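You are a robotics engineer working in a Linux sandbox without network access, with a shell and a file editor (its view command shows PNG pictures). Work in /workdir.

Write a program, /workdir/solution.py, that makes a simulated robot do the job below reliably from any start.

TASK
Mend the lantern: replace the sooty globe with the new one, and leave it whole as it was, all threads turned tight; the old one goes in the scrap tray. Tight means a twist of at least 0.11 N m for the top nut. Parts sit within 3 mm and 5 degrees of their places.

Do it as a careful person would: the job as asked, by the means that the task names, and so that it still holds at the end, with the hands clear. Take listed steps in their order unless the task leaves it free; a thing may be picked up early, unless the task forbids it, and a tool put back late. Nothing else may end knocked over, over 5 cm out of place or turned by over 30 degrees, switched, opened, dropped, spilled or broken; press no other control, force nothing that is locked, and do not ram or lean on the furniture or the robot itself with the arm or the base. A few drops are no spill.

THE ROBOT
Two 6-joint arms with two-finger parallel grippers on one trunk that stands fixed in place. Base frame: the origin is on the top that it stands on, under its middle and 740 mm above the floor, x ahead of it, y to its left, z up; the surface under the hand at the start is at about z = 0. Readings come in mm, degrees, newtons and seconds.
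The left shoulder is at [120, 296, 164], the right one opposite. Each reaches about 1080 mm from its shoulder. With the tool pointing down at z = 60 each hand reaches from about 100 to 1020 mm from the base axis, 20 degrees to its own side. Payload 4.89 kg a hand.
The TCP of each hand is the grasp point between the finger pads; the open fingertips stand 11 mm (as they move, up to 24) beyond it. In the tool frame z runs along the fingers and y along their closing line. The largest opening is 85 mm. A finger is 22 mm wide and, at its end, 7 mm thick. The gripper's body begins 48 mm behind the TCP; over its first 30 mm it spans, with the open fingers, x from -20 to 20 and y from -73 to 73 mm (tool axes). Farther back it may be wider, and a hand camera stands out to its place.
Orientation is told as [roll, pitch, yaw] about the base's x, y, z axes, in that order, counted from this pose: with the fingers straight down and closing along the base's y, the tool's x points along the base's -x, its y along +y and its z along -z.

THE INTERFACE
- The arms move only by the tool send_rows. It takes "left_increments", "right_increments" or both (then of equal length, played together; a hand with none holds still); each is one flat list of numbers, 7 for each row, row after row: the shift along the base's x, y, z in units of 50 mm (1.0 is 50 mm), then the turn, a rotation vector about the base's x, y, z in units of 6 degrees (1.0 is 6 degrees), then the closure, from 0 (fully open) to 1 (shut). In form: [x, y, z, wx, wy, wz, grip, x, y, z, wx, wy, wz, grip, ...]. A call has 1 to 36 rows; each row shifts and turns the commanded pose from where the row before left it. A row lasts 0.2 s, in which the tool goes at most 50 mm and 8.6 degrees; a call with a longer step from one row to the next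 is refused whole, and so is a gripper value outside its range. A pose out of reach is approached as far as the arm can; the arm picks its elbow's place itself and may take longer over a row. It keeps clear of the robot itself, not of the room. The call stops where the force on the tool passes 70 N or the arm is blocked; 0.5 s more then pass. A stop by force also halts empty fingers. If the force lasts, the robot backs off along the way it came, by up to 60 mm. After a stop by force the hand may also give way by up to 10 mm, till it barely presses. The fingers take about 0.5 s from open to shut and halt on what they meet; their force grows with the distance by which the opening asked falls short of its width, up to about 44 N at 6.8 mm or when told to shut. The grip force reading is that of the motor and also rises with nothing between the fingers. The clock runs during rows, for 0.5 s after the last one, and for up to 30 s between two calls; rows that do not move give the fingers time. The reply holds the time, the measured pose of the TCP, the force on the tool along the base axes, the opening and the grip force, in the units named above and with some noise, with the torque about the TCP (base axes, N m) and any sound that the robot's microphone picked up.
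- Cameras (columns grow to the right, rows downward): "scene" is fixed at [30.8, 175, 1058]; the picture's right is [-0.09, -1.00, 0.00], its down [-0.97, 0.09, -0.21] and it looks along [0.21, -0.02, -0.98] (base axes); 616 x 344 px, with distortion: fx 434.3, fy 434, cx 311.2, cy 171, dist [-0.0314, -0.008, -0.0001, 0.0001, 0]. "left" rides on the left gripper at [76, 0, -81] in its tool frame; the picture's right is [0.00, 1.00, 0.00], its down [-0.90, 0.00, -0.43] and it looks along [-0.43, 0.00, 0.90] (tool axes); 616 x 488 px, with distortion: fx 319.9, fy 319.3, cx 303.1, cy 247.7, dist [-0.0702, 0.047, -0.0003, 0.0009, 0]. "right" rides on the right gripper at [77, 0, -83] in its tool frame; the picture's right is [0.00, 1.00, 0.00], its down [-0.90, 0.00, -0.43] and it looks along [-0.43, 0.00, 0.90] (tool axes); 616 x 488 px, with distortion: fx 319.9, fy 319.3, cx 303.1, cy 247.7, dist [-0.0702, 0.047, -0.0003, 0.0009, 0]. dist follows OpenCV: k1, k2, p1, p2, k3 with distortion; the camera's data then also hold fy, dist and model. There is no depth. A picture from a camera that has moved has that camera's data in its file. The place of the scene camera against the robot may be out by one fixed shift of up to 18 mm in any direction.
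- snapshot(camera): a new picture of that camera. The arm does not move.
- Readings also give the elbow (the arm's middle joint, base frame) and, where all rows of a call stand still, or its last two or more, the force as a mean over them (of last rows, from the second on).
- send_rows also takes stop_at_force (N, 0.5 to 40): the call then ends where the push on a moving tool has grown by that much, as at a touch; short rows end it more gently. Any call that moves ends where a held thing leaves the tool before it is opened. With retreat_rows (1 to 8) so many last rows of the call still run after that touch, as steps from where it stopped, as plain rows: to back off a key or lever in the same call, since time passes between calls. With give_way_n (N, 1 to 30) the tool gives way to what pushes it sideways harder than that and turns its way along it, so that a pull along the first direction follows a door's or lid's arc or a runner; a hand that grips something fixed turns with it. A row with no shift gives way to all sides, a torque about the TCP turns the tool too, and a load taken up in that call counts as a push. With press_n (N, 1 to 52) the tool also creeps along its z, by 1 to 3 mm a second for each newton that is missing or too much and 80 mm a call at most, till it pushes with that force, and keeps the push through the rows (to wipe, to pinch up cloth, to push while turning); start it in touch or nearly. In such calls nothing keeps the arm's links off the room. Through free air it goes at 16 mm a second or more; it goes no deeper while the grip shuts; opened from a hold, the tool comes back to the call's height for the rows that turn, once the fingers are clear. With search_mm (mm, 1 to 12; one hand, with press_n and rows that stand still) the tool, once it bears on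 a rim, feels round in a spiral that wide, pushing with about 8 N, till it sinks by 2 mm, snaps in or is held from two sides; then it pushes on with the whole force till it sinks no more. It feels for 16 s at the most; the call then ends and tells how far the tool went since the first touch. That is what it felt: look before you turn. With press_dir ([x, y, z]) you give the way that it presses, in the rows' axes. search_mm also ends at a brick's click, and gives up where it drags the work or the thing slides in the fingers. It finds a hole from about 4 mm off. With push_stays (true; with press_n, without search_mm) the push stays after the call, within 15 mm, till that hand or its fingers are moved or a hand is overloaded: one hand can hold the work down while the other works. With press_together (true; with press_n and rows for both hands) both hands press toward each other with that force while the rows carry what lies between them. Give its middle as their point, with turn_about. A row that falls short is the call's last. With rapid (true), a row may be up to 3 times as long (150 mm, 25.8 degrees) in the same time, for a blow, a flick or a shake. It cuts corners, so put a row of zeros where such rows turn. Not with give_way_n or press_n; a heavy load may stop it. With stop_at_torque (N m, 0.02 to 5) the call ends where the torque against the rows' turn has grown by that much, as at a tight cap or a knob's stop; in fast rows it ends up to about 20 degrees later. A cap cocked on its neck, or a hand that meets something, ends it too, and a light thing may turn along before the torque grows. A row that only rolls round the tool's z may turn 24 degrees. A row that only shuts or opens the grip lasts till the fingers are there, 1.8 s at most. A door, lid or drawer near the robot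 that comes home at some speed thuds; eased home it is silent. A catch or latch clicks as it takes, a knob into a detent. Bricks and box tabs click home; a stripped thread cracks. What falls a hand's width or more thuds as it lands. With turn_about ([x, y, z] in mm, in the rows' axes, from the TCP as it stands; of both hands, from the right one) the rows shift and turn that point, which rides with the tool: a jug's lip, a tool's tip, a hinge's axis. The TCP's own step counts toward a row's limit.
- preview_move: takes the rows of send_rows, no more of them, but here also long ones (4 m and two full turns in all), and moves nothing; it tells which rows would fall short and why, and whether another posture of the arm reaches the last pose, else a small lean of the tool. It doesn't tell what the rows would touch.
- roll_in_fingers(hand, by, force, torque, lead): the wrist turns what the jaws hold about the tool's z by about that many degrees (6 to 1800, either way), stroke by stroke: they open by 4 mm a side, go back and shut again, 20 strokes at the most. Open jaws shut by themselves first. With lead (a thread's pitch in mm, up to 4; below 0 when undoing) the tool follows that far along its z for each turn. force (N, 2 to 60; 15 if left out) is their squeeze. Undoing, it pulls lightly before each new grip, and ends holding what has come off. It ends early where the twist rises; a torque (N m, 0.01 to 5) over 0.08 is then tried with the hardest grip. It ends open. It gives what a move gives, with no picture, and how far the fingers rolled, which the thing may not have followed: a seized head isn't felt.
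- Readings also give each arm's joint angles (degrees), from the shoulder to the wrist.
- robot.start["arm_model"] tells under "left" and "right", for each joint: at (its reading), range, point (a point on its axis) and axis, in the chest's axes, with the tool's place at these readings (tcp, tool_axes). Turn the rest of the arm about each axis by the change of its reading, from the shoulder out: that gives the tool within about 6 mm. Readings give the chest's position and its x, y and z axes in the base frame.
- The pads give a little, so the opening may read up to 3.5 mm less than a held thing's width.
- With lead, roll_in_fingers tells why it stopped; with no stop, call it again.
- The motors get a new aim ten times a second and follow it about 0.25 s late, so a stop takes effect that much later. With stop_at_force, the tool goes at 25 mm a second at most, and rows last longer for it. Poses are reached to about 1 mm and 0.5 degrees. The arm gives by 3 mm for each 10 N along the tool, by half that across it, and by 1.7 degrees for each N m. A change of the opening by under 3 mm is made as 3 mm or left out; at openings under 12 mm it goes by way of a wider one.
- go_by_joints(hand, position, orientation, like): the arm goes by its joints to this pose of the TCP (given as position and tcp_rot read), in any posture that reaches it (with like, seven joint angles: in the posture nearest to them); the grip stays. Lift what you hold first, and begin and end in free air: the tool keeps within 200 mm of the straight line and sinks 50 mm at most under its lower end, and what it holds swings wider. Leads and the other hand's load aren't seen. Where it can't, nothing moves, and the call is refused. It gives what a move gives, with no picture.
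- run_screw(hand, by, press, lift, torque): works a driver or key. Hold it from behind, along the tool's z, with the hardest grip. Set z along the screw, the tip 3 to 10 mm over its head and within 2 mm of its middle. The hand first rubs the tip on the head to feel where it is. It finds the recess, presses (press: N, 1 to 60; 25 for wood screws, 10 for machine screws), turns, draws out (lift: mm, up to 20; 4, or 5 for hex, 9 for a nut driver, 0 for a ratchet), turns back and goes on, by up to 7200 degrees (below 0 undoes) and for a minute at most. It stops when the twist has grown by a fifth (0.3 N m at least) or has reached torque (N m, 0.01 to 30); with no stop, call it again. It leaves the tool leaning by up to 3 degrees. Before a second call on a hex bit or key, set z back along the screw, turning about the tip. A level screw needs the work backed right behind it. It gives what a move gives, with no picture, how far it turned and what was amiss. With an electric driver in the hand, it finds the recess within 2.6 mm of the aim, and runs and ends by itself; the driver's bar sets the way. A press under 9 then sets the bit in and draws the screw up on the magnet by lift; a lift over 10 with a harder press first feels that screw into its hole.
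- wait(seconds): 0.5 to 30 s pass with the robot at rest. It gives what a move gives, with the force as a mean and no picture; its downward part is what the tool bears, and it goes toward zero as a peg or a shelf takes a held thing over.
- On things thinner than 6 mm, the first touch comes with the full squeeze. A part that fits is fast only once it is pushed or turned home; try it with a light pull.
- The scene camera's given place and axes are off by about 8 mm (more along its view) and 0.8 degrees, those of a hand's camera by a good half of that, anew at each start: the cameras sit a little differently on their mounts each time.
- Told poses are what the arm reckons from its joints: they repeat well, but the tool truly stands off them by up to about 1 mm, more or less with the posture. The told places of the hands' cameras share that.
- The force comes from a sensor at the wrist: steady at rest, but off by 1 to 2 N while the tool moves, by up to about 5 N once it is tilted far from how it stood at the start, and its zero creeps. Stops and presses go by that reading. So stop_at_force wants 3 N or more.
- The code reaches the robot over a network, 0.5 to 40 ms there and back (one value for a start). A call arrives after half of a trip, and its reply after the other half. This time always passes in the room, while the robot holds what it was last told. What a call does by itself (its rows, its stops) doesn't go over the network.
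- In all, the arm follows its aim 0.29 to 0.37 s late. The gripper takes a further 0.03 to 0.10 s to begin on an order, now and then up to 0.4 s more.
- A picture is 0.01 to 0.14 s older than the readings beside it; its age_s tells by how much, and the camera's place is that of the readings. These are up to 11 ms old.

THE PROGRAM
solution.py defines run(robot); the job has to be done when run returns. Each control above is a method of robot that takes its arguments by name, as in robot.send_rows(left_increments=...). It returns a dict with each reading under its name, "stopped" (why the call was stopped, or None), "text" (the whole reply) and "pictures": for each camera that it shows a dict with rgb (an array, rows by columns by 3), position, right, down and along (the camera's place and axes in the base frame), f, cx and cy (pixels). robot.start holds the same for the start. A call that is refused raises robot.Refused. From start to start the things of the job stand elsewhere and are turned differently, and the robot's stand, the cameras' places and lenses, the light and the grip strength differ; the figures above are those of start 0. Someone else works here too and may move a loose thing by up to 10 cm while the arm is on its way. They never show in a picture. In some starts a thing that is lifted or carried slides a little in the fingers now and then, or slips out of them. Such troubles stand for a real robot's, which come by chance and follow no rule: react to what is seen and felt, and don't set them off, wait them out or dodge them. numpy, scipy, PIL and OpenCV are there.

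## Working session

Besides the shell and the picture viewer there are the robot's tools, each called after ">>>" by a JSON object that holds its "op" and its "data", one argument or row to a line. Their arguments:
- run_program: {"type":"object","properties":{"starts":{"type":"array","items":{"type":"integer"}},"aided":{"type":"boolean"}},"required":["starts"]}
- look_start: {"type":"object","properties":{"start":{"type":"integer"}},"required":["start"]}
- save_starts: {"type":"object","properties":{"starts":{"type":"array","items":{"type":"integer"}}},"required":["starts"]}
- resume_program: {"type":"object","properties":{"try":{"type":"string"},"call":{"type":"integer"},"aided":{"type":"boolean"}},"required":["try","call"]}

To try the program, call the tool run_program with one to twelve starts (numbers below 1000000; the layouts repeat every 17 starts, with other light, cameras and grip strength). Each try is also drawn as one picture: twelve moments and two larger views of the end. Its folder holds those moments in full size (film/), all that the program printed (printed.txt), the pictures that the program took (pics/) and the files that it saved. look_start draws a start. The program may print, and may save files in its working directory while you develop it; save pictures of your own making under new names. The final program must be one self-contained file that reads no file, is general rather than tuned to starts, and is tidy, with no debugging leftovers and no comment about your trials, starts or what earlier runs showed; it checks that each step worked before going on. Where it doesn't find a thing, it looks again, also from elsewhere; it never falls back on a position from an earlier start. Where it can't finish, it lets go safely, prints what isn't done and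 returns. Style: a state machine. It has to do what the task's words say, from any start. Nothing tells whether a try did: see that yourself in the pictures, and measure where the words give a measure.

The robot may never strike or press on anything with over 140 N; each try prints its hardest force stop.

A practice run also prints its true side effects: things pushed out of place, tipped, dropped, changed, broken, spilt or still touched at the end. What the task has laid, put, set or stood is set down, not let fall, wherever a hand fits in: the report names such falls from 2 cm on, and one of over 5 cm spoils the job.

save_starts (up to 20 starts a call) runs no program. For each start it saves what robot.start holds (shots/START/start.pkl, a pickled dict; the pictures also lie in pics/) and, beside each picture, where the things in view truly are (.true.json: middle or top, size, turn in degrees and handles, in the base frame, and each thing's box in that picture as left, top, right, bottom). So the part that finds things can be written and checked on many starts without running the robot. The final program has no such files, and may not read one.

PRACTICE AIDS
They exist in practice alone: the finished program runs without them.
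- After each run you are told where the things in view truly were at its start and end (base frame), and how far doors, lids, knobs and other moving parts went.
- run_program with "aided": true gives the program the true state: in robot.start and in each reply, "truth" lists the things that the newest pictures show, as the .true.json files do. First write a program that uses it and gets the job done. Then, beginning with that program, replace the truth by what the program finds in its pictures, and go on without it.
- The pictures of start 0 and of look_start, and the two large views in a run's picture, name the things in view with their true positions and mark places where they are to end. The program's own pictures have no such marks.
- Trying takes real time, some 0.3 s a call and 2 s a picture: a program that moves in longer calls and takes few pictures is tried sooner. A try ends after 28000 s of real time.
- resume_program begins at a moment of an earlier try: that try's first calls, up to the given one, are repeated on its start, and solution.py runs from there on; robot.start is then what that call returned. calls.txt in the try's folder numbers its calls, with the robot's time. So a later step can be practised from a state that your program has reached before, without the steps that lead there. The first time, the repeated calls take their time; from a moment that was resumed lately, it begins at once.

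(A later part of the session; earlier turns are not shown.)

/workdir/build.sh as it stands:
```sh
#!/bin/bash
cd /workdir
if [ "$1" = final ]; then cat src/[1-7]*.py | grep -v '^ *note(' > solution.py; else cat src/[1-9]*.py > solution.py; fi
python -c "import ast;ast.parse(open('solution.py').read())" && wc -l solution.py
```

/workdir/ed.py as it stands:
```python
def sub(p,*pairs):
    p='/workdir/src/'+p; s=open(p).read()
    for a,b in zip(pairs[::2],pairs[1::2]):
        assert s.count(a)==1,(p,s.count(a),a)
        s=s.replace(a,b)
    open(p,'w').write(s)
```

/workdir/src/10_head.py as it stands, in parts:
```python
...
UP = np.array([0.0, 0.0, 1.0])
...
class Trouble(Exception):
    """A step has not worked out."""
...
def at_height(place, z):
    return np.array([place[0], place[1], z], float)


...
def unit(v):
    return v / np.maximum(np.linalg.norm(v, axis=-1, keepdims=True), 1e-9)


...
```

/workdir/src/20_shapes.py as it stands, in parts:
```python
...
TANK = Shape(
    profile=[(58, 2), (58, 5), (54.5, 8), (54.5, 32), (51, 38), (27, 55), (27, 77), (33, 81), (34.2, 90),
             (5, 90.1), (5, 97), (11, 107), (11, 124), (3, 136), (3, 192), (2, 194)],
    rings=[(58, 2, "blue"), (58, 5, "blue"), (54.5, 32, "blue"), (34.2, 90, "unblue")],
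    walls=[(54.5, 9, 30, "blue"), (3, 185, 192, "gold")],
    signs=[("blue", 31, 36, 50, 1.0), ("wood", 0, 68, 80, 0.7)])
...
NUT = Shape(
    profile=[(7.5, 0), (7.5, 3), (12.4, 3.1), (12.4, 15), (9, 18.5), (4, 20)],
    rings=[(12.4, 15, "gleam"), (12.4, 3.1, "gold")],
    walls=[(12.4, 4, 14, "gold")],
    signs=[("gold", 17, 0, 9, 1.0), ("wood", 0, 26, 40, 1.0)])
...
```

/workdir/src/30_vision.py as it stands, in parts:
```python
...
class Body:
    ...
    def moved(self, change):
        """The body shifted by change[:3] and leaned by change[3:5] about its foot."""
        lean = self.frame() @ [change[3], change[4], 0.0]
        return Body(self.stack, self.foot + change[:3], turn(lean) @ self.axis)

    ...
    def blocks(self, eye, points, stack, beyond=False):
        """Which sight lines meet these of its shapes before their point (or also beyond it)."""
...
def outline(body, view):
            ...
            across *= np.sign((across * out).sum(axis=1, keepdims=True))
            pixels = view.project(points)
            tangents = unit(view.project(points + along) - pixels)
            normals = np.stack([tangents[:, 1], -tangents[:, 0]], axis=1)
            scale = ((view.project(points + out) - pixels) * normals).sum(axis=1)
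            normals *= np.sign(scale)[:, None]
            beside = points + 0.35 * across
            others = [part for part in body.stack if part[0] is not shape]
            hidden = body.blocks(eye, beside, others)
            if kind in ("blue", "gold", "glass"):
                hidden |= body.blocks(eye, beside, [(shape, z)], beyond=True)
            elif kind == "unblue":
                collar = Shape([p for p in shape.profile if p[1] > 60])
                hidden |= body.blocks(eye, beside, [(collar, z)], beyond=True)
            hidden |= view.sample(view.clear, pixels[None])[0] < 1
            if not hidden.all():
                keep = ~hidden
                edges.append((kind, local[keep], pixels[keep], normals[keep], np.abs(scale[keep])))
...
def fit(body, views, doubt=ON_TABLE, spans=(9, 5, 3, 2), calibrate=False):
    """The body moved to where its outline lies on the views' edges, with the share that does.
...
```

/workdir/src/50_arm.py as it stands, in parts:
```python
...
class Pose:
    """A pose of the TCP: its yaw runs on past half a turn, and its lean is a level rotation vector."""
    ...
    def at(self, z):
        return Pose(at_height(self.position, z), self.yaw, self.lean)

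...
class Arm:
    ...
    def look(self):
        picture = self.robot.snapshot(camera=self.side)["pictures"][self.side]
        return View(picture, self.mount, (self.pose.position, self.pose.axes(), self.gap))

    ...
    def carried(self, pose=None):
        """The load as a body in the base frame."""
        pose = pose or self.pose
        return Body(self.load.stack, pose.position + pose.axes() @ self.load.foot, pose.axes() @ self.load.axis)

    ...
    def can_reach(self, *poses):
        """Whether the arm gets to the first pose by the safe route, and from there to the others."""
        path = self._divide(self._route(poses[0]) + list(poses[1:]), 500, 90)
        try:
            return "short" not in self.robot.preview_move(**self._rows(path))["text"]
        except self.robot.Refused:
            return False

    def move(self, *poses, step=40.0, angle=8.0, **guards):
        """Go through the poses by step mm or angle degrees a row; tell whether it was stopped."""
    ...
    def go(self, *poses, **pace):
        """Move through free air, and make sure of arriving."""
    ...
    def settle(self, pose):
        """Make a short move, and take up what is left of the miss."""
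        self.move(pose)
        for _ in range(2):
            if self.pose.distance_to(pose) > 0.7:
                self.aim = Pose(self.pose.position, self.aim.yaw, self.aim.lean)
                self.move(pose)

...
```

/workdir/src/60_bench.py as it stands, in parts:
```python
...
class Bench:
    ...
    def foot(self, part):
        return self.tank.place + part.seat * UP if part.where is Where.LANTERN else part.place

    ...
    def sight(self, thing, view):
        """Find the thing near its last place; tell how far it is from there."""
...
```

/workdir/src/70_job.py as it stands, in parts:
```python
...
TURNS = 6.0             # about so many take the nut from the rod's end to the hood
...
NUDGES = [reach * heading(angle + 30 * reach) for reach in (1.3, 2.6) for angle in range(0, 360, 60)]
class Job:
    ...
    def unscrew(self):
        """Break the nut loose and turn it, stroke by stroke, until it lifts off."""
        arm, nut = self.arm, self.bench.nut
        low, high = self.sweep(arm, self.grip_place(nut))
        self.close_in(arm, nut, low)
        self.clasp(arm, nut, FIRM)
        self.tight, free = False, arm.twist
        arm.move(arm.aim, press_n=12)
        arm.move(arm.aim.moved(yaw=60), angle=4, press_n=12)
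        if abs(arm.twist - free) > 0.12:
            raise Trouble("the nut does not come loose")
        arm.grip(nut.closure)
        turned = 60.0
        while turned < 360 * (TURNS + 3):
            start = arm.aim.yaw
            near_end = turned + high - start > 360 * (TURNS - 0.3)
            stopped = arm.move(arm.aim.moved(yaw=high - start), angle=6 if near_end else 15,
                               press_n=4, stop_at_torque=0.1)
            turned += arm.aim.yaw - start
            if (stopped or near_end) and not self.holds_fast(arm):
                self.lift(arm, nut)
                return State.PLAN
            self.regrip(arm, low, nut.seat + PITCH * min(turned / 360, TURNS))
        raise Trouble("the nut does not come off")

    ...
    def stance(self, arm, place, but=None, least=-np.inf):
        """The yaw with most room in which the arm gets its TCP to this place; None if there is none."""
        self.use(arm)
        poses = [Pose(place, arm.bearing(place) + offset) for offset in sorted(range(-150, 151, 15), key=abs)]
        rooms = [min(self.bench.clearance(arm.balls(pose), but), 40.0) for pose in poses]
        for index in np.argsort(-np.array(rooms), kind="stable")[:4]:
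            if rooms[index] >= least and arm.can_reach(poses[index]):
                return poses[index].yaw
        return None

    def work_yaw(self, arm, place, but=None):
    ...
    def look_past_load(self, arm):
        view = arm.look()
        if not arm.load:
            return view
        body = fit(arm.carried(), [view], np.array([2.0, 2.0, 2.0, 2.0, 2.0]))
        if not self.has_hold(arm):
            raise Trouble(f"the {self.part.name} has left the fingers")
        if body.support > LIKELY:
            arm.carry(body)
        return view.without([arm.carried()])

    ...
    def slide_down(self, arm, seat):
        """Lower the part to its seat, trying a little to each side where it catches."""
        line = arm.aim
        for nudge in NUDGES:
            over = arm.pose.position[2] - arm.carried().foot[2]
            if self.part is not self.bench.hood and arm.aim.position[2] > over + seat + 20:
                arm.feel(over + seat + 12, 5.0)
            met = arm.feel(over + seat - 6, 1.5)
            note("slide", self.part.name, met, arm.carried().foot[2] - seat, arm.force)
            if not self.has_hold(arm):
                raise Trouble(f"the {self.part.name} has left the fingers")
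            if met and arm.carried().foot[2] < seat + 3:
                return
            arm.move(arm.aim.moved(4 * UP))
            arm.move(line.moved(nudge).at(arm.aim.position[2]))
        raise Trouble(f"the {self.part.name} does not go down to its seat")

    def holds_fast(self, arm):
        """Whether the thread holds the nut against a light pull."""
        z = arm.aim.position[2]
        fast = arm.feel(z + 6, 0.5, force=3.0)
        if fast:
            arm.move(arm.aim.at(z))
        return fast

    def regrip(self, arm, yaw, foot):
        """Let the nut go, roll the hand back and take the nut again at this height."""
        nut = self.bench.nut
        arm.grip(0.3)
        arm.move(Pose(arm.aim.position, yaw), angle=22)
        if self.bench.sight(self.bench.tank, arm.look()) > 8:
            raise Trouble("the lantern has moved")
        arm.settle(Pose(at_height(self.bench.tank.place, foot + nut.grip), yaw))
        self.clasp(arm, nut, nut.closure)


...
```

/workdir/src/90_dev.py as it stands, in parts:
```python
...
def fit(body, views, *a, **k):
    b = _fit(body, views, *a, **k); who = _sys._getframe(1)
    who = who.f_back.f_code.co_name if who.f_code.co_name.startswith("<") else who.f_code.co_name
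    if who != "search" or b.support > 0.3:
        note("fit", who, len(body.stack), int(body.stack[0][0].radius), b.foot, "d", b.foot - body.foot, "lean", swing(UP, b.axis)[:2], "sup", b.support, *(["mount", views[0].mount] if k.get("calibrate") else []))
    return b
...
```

View /workdir/pics/m.png

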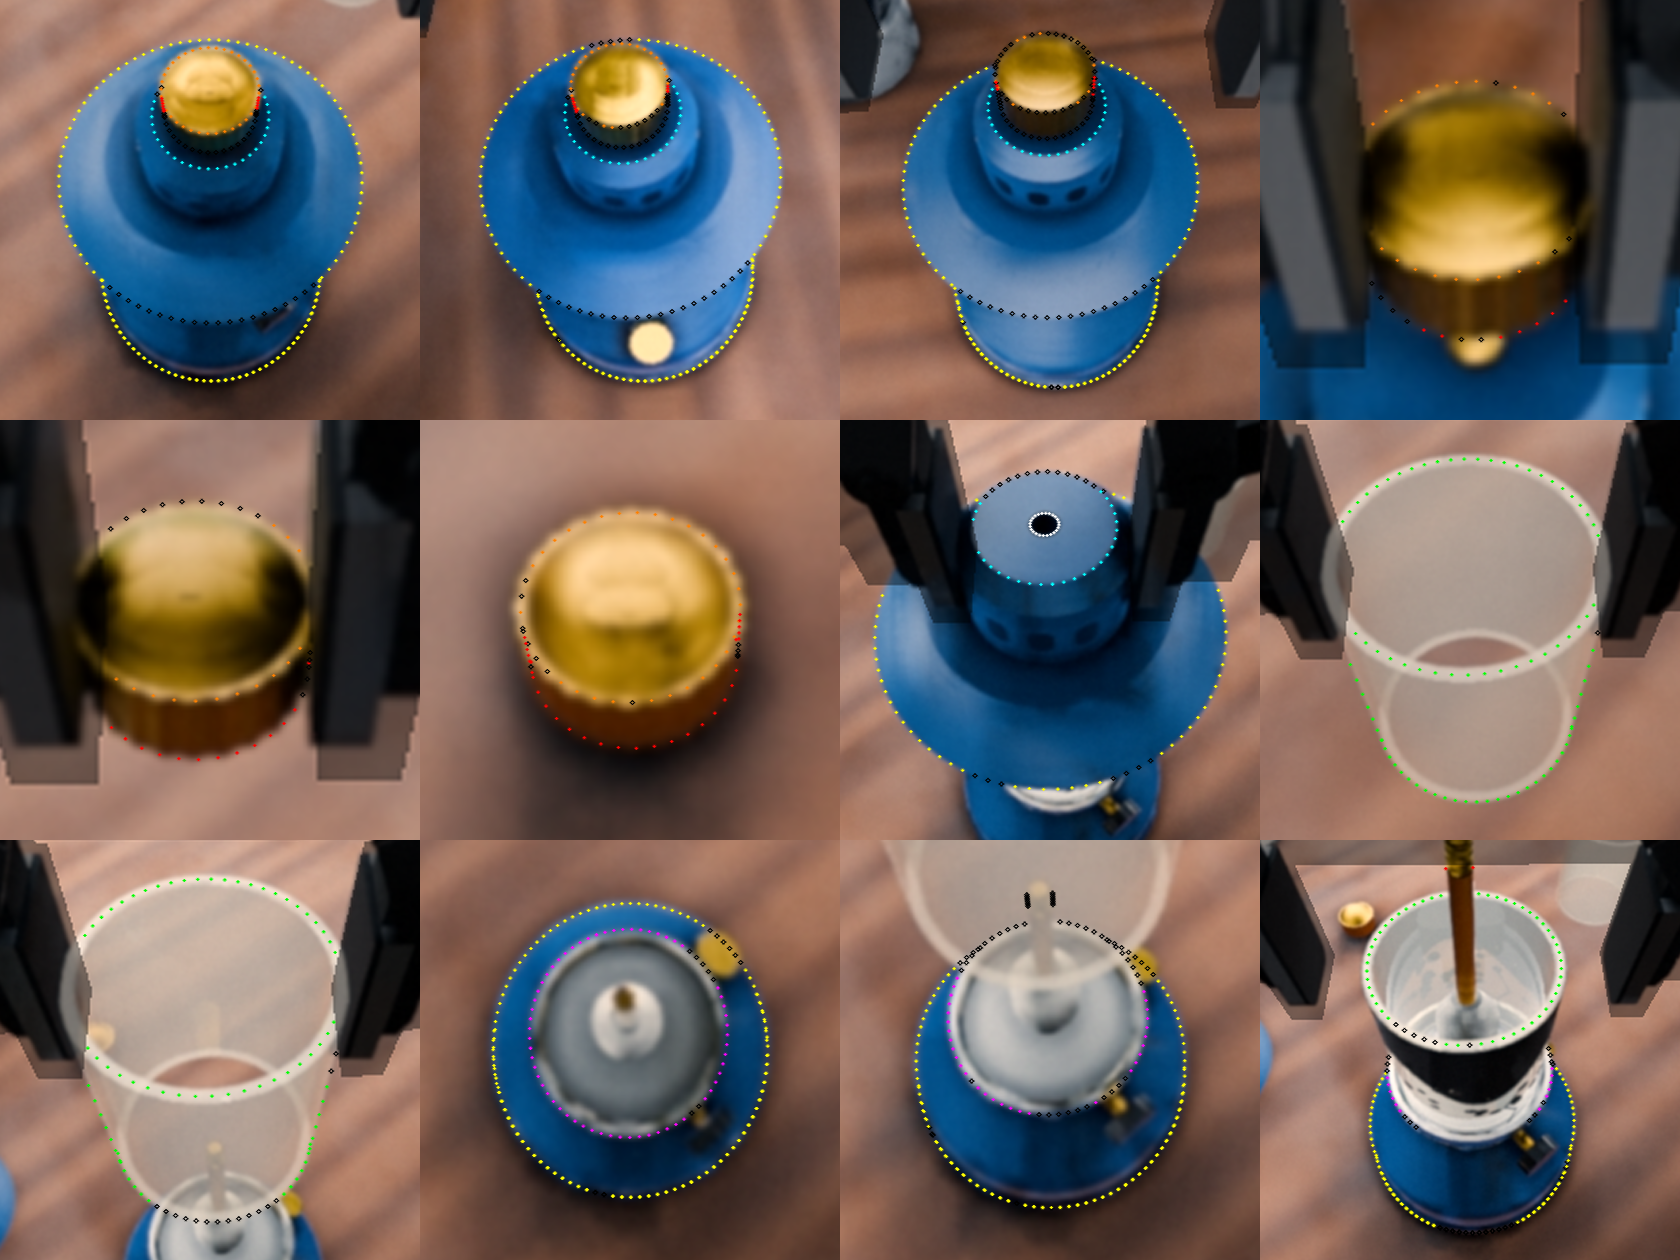

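```bash
cd /workdir && python - <<'EOF'
from ed import sub
sub('20_shapes.py','''rings=[(58, 2, "blue"), (58, 5, "blue"), (54.5, 32, "blue"), (34.2, 90, "unblue")],''','''rings=[(58, 4.5, "blue"), (58, 6.5, "blue"), (54.3, 33.5, "blue"), (34.2, 89.8, "unblue")],''',
'(58, 2), (58, 5), (54.5, 8), (54.5, 32), (51, 38)','(58, 4.5), (58, 6.5), (54.3, 9), (54.3, 33.5), (51, 38)',
'walls=[(54.5, 9, 30, "blue"), (3, 185, 192, "gold")]','walls=[(54.3, 10, 30, "blue"), (3, 185, 192, "gold")]',
'(12.4, 3.1, "gold")]','(11.8, 3.1, "gold")]','(12.4, 3.1), (12.4, 15)','(11.8, 3.1), (12.4, 5), (12.4, 15)','walls=[(12.4, 4, 14, "gold")]','walls=[(12.4, 5, 14, "gold")]')
sub('30_vision.py','''            hidden = body.blocks(eye, beside, others)
''','''            hidden = body.blocks(eye, beside, others, beyond=kind == "blue")
''')
sub('70_job.py',
'''            start = arm.aim.yaw
            near_end = turned + high - start > 360 * (TURNS - 0.3)
            stopped = arm.move(arm.aim.moved(yaw=high - start), angle=6 if near_end else 15,
                               press_n=4, stop_at_torque=0.1)
            turned += arm.aim.yaw - start
            if (stopped or near_end) and not self.holds_fast(arm):
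''','''            start = arm.aim.yaw
            stopped = arm.move(arm.aim.moved(yaw=high - start), angle=12, press_n=4, stop_at_torque=0.1)
            turned += arm.aim.yaw - start
            if (stopped or turned > 360 * (TURNS - 0.5)) and not self.holds_fast(arm):
''',
'''        arm.move(Pose(arm.aim.position, yaw), angle=22)
        if self.bench.sight(self.bench.tank, arm.look()) > 8:
            raise Trouble("the lantern has moved")
        arm.settle(Pose(at_height(self.bench.tank.place, foot + nut.grip), yaw))
''','''        arm.go(Pose(arm.aim.position, yaw, arm.aim.lean), Pose(at_height(self.bench.tank.place, foot + nut.grip), yaw), angle=22)
''',
'''        for index in np.argsort(-np.array(rooms), kind="stable")[:4]:
            if rooms[index] >= least and arm.can_reach(poses[index]):
                return poses[index].yaw
        return None
''','''        tried = []
        for index in np.argsort(-np.array(rooms), kind="stable"):
            yaw = poses[index].yaw
            if rooms[index] >= least and all(abs(yaw - other) > 40 for other in tried):
                if arm.can_reach(poses[index]):
                    return yaw
                tried.append(yaw)
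        return None
''',
'''        body = fit(arm.carried(), [view], np.array([2.0, 2.0, 2.0, 2.0, 2.0]))
''','''        doubt = [0.2, 0.2, 5.0, 0.15, 0.15] if self.part is self.bench.nut else [1.0, 1.0, 5.0, 1.0, 1.0]
        body = fit(arm.carried(), [view], np.array(doubt), (20, 14, 9, 5, 3, 2))
''',
'''        line = arm.aim
        for nudge in NUDGES:
            over = arm.pose.position[2] - arm.carried().foot[2]
''','''        line = arm.aim
        for attempt, nudge in enumerate([0] * 3 + NUDGES):
            over = arm.pose.position[2] - arm.carried().foot[2]
''',
'''            arm.move(arm.aim.moved(4 * UP))
            arm.move(line.moved(nudge).at(arm.aim.position[2]))
''','''            push = arm.force
            arm.move(arm.aim.moved(4 * UP))
            push = at_height(push - arm.force, 0)
            if attempt < 3:
                nudge = arm.aim.position - line.position + unit(push) * min(np.linalg.norm(push) * 2, 1.2)
            arm.move(line.moved(nudge).at(arm.aim.position[2]))
''')
sub('90_dev.py','''    if who != "search" or b.support > 0.3:''','''    if who not in ("search", "sight") or b.support > 0.3 or _sys._getframe(1).f_code.co_name == "sight":''')
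EOF
./build.sh
```

```text
1354 solution.py
```

>>> {"op": "run_program", "data": {
  "starts": [0,15,7,2],
  "aided": true
}}

```text
start 0: the program ran to its end; ended at 515 s after 311 calls; force stops 0; side effects: none; picture: runs/015_start0/film.png
truly, at the start (base frame, mm): lantern tank middle [203.0, 116.0, 97.0], turned -94.0 degrees; new globe middle [294.0, -84.0, 35.0], turned -116.0 degrees; lantern hood middle [203.0, 116.0, 165.0], turned -94.0 degrees; top nut middle [203.0, 116.0, 194.0], turned -94.0 degrees; scrap tray top [280.0, 450.0, 4.0], turned -90.0 degrees; lantern leaflet middle [562.0, 295.0, 133.0], turned -74.0 degrees; scrap tray middle [280.0, 450.0, 13.0], turned -90.0 degrees
truly, at the end (base frame, mm): lantern tank middle [205.0, 118.0, 97.0], turned -95.0 degrees; lantern hood middle [206.0, 118.0, 164.0], turned -89.0 degrees; top nut middle [205.0, 118.0, 194.0], turned 136.0 degrees; sooty globe middle [275.0, 452.0, 39.0], turned -51.0 degrees; scrap tray top [280.0, 450.0, 4.0], turned -90.0 degrees; lantern leaflet middle [562.0, 295.0, 133.0], turned -74.0 degrees; scrap tray middle [280.0, 450.0, 13.0], turned -90.0 degrees
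The lantern is mended.
312 calls 958 s

start 15: the program crashed; ended at 282 s after 164 calls; force stops 0; side effects: none; picture: runs/015_start15/film.png
truly, at the start (base frame, mm): lantern tank middle [193.0, 47.0, 97.0], turned -146.0 degrees; new globe middle [73.0, -87.0, 35.0], turned 46.0 degrees; lantern hood middle [193.0, 47.0, 165.0], turned -146.0 degrees; top nut middle [193.0, 47.0, 194.0], turned -146.0 degrees; scrap tray top [304.0, 262.0, 4.0], turned -135.0 degrees; lantern leaflet middle [547.0, 22.0, 133.0], turned -152.0 degrees
truly, at the end (base frame, mm): lantern tank middle [194.0, 46.0, 97.0], turned -143.0 degrees; new globe middle [73.0, -87.0, 35.0], turned 46.0 degrees; lantern hood middle [508.0, 301.0, 20.0], turned -95.0 degrees; top nut middle [398.0, 120.0, 10.0], turned -32.0 degrees; sooty globe middle [196.0, 46.0, 119.0], turned -142.0 degrees; scrap tray top [304.0, 262.0, 4.0], turned -135.0 degrees; lantern leaflet middle [547.0, 22.0, 133.0], turned -152.0 degrees; scrap tray middle [304.0, 262.0, 13.0], turned -135.0 degrees
park: the left hand was stopped on its way
take: the sooty globe does not come free
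165 calls 511 s
Traceback (most recent call last):
  File "solution.py", line 1349, in run
    try: Job(_Spy(robot)).run()
         ~~~~~~~~~~~~~~~~~~~~^^
  File "solution.py", line 849, in run
    state = getattr(self, state.name.lower())()
  File "solution.py", line 887, in plan
    self.arm = self.arm_for(self.part)
               ~~~~~~~~~~~~^^^^^^^^^^^
  File "solution.py", line 1082, in arm_for
    if self.stance(arm, self.grip_place(part), self.bench.bearer(part)) is not None:
                        ~~~~~~~~~~~~~~~^^^^^^
  File "solution.py", line 1062, in grip_place
    return self.bench.foot(part) + part.grip * UP
           ~~~~~~~~~~~~~~~~~~~~~~^~~~~~~~~~~~~~~~
TypeError: unsupported operand type(s) for +: 'NoneType' and 'float'

start 7: the program ran to its end; ended at 491 s after 339 calls; force stops 0; side effects: none; picture: runs/015_start7/film.png
truly, at the start (base frame, mm): lantern tank middle [40.0, 153.0, 97.0], turned -113.0 degrees; new globe middle [251.0, 69.0, 35.0], turned -57.0 degrees; lantern hood middle [40.0, 153.0, 165.0], turned -113.0 degrees; top nut middle [40.0, 153.0, 194.0], turned -113.0 degrees; scrap tray top [375.0, 332.0, 4.0], turned -135.0 degrees; lantern leaflet middle [554.0, 64.0, 133.0], turned -127.0 degrees
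truly, at the end (base frame, mm): lantern tank middle [39.0, 152.0, 97.0], turned -113.0 degrees; lantern hood middle [39.0, 152.0, 165.0], turned -110.0 degrees; top nut middle [136.0, -109.0, 13.0], turned -46.0 degrees; scrap tray middle [375.0, 332.0, 13.0], turned -135.0 degrees
take: the left hand was stopped on its way
take: the top nut is not where it was
take: the top nut is not where it was
take: the top nut is not where it was
Not done: the top nut is not in its place; the top nut is not known to be tight.
340 calls 765 s

start 2: the program ran to its end; ended at 522 s after 331 calls; force stops 0; side effects: none; picture: runs/015_start2/film.png
truly, at the start (base frame, mm): lantern tank middle [299.0, -58.0, 97.0], turned -126.0 degrees; new globe middle [228.0, -249.0, 35.0], turned 33.0 degrees; lantern hood middle [299.0, -58.0, 165.0], turned -126.0 degrees; top nut middle [299.0, -58.0, 194.0], turned -126.0 degrees; sooty globe middle [299.0, -58.0, 119.0], turned -126.0 degrees; scrap tray top [230.0, 200.0, 4.0], turned -90.0 degrees; lantern leaflet middle [629.0, 155.0, 133.0], turned -89.0 degrees
truly, at the end (base frame, mm): lantern tank middle [298.0, -56.0, 97.0], turned -125.0 degrees; new globe middle [299.0, -55.0, 119.0], turned 60.0 degrees; lantern hood middle [298.0, -55.0, 164.0], turned -122.0 degrees; top nut middle [298.0, -56.0, 194.0], turned 55.0 degrees; sooty globe middle [229.0, 203.0, 39.0], turned -96.0 degrees; scrap tray top [230.0, 200.0, 4.0], turned -90.0 degrees
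The lantern is mended.
332 calls 956 s
```

```bash
cd /workdir && grep -n "PRINT" runs/015_start15/log.txt runs/015_start7/log.txt; python lg.py 015_start15 68 150 | grep -v "search\|survey" ; grep -h "stopped in" runs/015_start*/log.txt | sed 's/.*stopped in row [0-9]*//' | sort | uniq -c
```

```text
runs/015_start15/log.txt:102:      * PRINT park: the left hand was stopped on its way
runs/015_start15/log.txt:175:      * PRINT take: the sooty globe does not come free
runs/015_start7/log.txt:282:      * PRINT take: the left hand was stopped on its way
runs/015_start7/log.txt:317:      * PRINT take: the top nut is not where it was
runs/015_start7/log.txt:348:      * PRINT take: the top nut is not where it was
runs/015_start7/log.txt:384:      * PRINT take: the top nut is not where it was
runs/015_start7/log.txt:389:      * PRINT Not done: the top nut is not in its place; the top nut is not known to be tight.
68 142.3 unscrew/holds_fast l x2 [194.5,46.1,217.3] [0.1,0.0,99.3] F[1.3,0.4,-0.2] T-0.01 g24.6/17.4
69 143.5 unscrew/regrip/grip l x2 [193.7,45.5,217.2] [0.1,0.0,99.3] F[0.5,0.1,0.2] T0.0 g60.1/0.1
70 147.4 unscrew/regrip/go l x16 [194.1,45.8,216.9] [0.3,0.1,159.6] F[0.2,-0.2,0.2] T0.0 g60.1/0.0
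71 unscrew../clasp/grip l x2 [194.4,46.3,217.4] [0.2,0.1,159.6] F[0.2,0.2,0.2] T-0.01 g24.6/18.1
72 154.9 unscrew l x27 {press_n: 4,sat: 0.1} [194.5,46.0,217.6] [0.2,0.0,99.8] F[-0.3,0.9,3.1] T-0.02 g24.6/17.7
73 156.0 unscrew/holds_fast/feel l x14 {saf: 3.0} [194.5,46.0,217.6] [0.2,0.0,99.7] F[0.3,0.2,0.6] T-0.01 g24.6/17.7 STOP 3 force on
74 157.0 unscrew/holds_fast l x2 [194.5,46.0,217.6] [0.2,0.0,99.7] F[-0.1,0.3,0.5] T-0.02 g24.6/18.0
75 158.2 unscrew/regrip/grip l x2 [194.5,46.0,217.6] [0.2,0.0,99.7] F[0.1,-0.1,0.5] T-0.01 g60.1/0.0
76 162.1 unscrew/regrip/go l x16 [194.4,45.8,217.4] [0.1,-0.1,159.7] F[0.2,0.1,0.3] T-0.01 g60.1/0.0
77 unscrew../clasp/grip l x2 [194.4,45.8,217.5] [0.1,-0.1,159.7] F[0.3,0.1,0.6] T0.0 g24.6/18.0
78 169.6 unscrew l x27 {press_n: 4,sat: 0.1} [194.5,45.8,217.5] [0.0,0.1,99.5] F[1.5,2.2,3.1] T-0.01 g24.6/17.8
79 173.0 unscrew/holds_fast/feel l x14 {saf: 3.0} [194.4,46.1,222.1] [0.1,0.1,99.5] F[0.5,0.3,-0.5] T-0.01 g24.6/17.5
80 174.1 unscrew/lift/feel l x2 {saf: 4.5} [194.1,46.0,224.8] [0.1,0.1,99.5] F[0.2,0.0,-0.8] T-0.01 g24.6/17.4
81 unscrew..past_load SNAP tank[194,46,97]y-143t0 hood[194,46,165]y-143t0 nut[194,46,208]y24t0
 * look_past_load 1 12 [194.22 45.85 197.22] d [ 0.15 0. -0.58] lean [0. 0.02] sup 0.46
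82 unscrew../rise/go l x4 [194.0,46.3,321.4] [0.1,0.0,99.5] F[0.3,0.2,-0.5] T-0.01 g24.6/17.6
85 178.2 park/overlook/tr l x20 [429.3,140.7,321.9] [0.2,0.4,35.0] F[-0.2,-0.2,0.6] T-0.01 g19.1/0.1 STOP 11 held thing
 * PRINT park: the left hand was stopped on its way
86 179.7 recover/let_go/grip l x2 [429.3,140.7,321.8] [0.2,0.3,35.0] F[0.0,-0.5,0.4] T-0.01 g85.0/0.1
87 180.7 recover/let_go/grip r x2 [369.7,-439.9,399.9] [-0.2,0.0,-0.2] F[-0.1,0.1,0.3] T-0.02 g85.0/0.0
103 plan../use/tr r x13 [369.2,-439.5,399.9] [-0.4,0.1,-0.4] F[0.0,0.4,0.3] T0.0 g85.0/0.0
107 take../overlook/tr l x16 [231.1,4.6,319.8] [0.3,0.0,-50.1] F[0.4,0.5,0.1] T0.0 g85.0/0.0
108 take..past_load SNAP 
 * sight 3 58 [195.9 45. 0. ] d [-0.11 -2.3 0. ] sup 0.97
109 213.2 take/close_in/tr l x7 [196.0,44.7,223.6] [0.3,0.0,-50.1] F[0.4,-0.4,0.6] T0.01 g85.0/0.0
110 take..close_in SNAP 
 * sight 3 58 [195.9 45.1 0. ] d [0. 0.1 0. ] sup 0.91
111 214.3 take/close_in/go l x2 [196.2,44.6,218.5] [0.3,0.0,-50.1] F[0.2,-0.3,0.5] T0.0 g85.0/0.0
112 217.0 take/close_in/feel l x10 {saf: 3.5} [195.9,44.4,185.3] [0.3,0.0,-50.1] F[0.3,0.1,0.5] T-0.01 g85.0/0.1
113 take..close_in SNAP 
 * sight 3 58 [195.97 45.14 0. ] d [0.07 0.03 0. ] sup 0.83
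114 218.1 take/close_in/settle l x2 [195.9,44.4,185.3] [0.3,0.0,-50.1] F[0.5,-0.1,0.4] T-0.01 g85.0/0.1
115 219.1 take/close_in/settle l x2 [195.6,45.5,186.2] [0.3,0.0,-50.1] F[0.3,-0.1,0.3] T-0.02 g85.0/0.0
116 220.6 take/clasp/grip l x2 [195.7,45.6,186.5] [-0.1,0.1,-50.1] F[0.7,0.2,1.1] T-0.01 g42.1/17.7
117 224.2 take/lift/feel l x15 {saf: 4.5} [195.8,45.6,240.5] [-0.2,0.1,-50.1] F[0.5,-0.1,-1.3] T-0.01 g42.1/17.4
118 take..past_load SNAP hood[195,46,219]y-143t1 soo[195,47,119]y-143t0
 * look_past_load 1 49 [196.39 45.49 199.24] d [ 0.38 0.4 -0.26] lean [-0.3 0.45] sup 0.82
119 take../rise/go l x4 [195.7,45.7,337.8] [-0.2,0.1,-50.1] F[0.0,0.3,-1.0] T-0.02 g42.1/17.5
122 230.5 park/overlook/tr l x20 [564.7,302.0,336.6] [0.1,-0.3,1.8] F[0.1,0.0,-0.7] T0.0 g42.1/18.0
123 park..past_load SNAP hood[564,302,315]y-91t0
 * look_past_load 1 49 [564.92 301.28 295.19] d [-0.51 -1.35 -0.16] lean [-0.37 -0.13] sup 0.86
124 233.8 park/set_down/tr l x13 [509.7,300.9,72.6] [0.4,-0.1,1.8] F[-0.1,0.2,-0.3] T0.0 g42.1/16.9
125 park..past_load SNAP hood[508,301,51]y-94t0
 * look_past_load 1 49 [509.27 300.4 30.76] d [-0.5 0.01 -0.43] lean [ 0.18 -0.08] sup 0.87
126 235.1 park/set_down/go l x3 [510.7,301.6,53.1] [0.5,-0.1,1.8] F[0.3,0.1,0.2] T-0.01 g42.1/17.3
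127 237.8 park/set_down/feel l x15 {saf: 3.5} [510.1,301.2,41.4] [0.3,0.0,1.7] F[0.4,0.3,0.9] T0.0 g42.1/17.6 STOP 11 force on
128 park../let_go/grip l x2 [510.1,301.1,41.4] [0.3,0.0,1.7] F[0.6,-0.1,0.7] T-0.01 g85.0/0.0
129 240.7 park/set_down/go l x3 [510.2,300.9,84.2] [0.3,0.0,1.7] F[0.4,0.0,0.0] T-0.01 g85.0/0.1
130 park..set_down SNAP hood[508,301,20]y-95t0
 * sight 1 49 [509.68 300.43 0. ] d [ 0.08 -0.2 0. ] sup 0.95
135 take../rise/go l x7 [509.7,301.3,319.9] [0.3,-0.1,1.7] F[0.4,0.3,-0.4] T-0.01 g85.0/0.0
136 take../overlook/tr l x15 [231.0,3.2,319.9] [0.0,0.2,-50.0] F[0.9,0.6,0.1] T-0.01 g85.0/0.1
137 take..past_load SNAP 
 * sight 2 58 [196.32 44.81 0. ] d [ 0.35 -0.32 0. ] sup 0.81
138 248.7 take/close_in/tr l x7 [196.2,44.8,223.8] [0.0,0.2,-50.0] F[0.3,-0.2,0.7] T0.01 g85.0/0.1
139 take..close_in SNAP 
 * sight 2 58 [196.16 45.23 0. ] d [-0.16 0.42 0. ] sup 0.86
140 249.8 take/close_in/go l x2 [195.9,45.3,218.8] [0.0,0.1,-50.0] F[0.4,-0.3,0.5] T0.0 g85.0/0.0
141 253.8 take/close_in/feel l x17 {saf: 3.5} [195.9,45.2,156.0] [0.0,0.2,-50.0] F[0.3,-0.1,0.4] T0.0 g85.0/0.0
142 take..close_in SNAP 
 * sight 2 58 [196.29 45.24 0. ] d [0.13 0.01 0. ] sup 0.72
143 254.9 take/close_in/settle l x2 [195.9,45.2,156.1] [0.0,0.2,-50.0] F[0.0,-0.1,0.6] T0.0 g85.0/0.0
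144 256.0 take/close_in/settle l x2 [196.6,45.7,157.0] [0.0,0.2,-50.0] F[0.1,0.2,0.4] T0.01 g85.0/0.0
145 257.5 take/clasp/grip l x2 [196.6,45.7,157.2] [0.1,0.1,-50.0] F[0.3,0.1,0.3] T0.0 g58.1/17.4
146 259.2 take/lift/feel l x30 {saf: 4.5} [197.0,45.8,174.5] [0.0,0.0,-50.0] F[0.4,0.7,5.0] T0.01 g53.0/0.9 STOP 6 force on
 * PRINT take: the sooty globe does not come free
147 260.4 recover/let_go/grip l x2 [196.8,45.5,173.4] [0.0,0.0,-50.0] F[-0.3,0.0,0.6] T0.0 g84.6/0.0
148 262.1 recover/rise/go l x5 [196.5,46.0,318.7] [0.0,0.0,-50.0] F[0.2,-0.2,-0.1] T0.0 g84.6/0.1
149 263.1 recover/let_go/grip r x2 [369.3,-439.5,399.8] [-0.4,0.1,-0.4] F[0.0,0.5,0.3] T0.0 g85.0/0.1
     12  (left hand): the force on the tool changed by as much as was asked; the commanded pose now lies on the row's line, as far along as t
     15  (left hand): the force on the tool changed by as much as was asked; the commanded pose now lies on the row's line, as far along as th
      1  (left hand): the held thing left the tool; the commanded pose is now the measured one
      1  (left hand): the held thing left the tool; the commanded pose is now the measured oneheard: thud
      2  (left hand): the torque grew by the amount asked; the commanded pose is now the measured one
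      1  (right hand): the force on the tool changed by as much as was asked; the commanded pose now lies on the row's line, as far along as t
```

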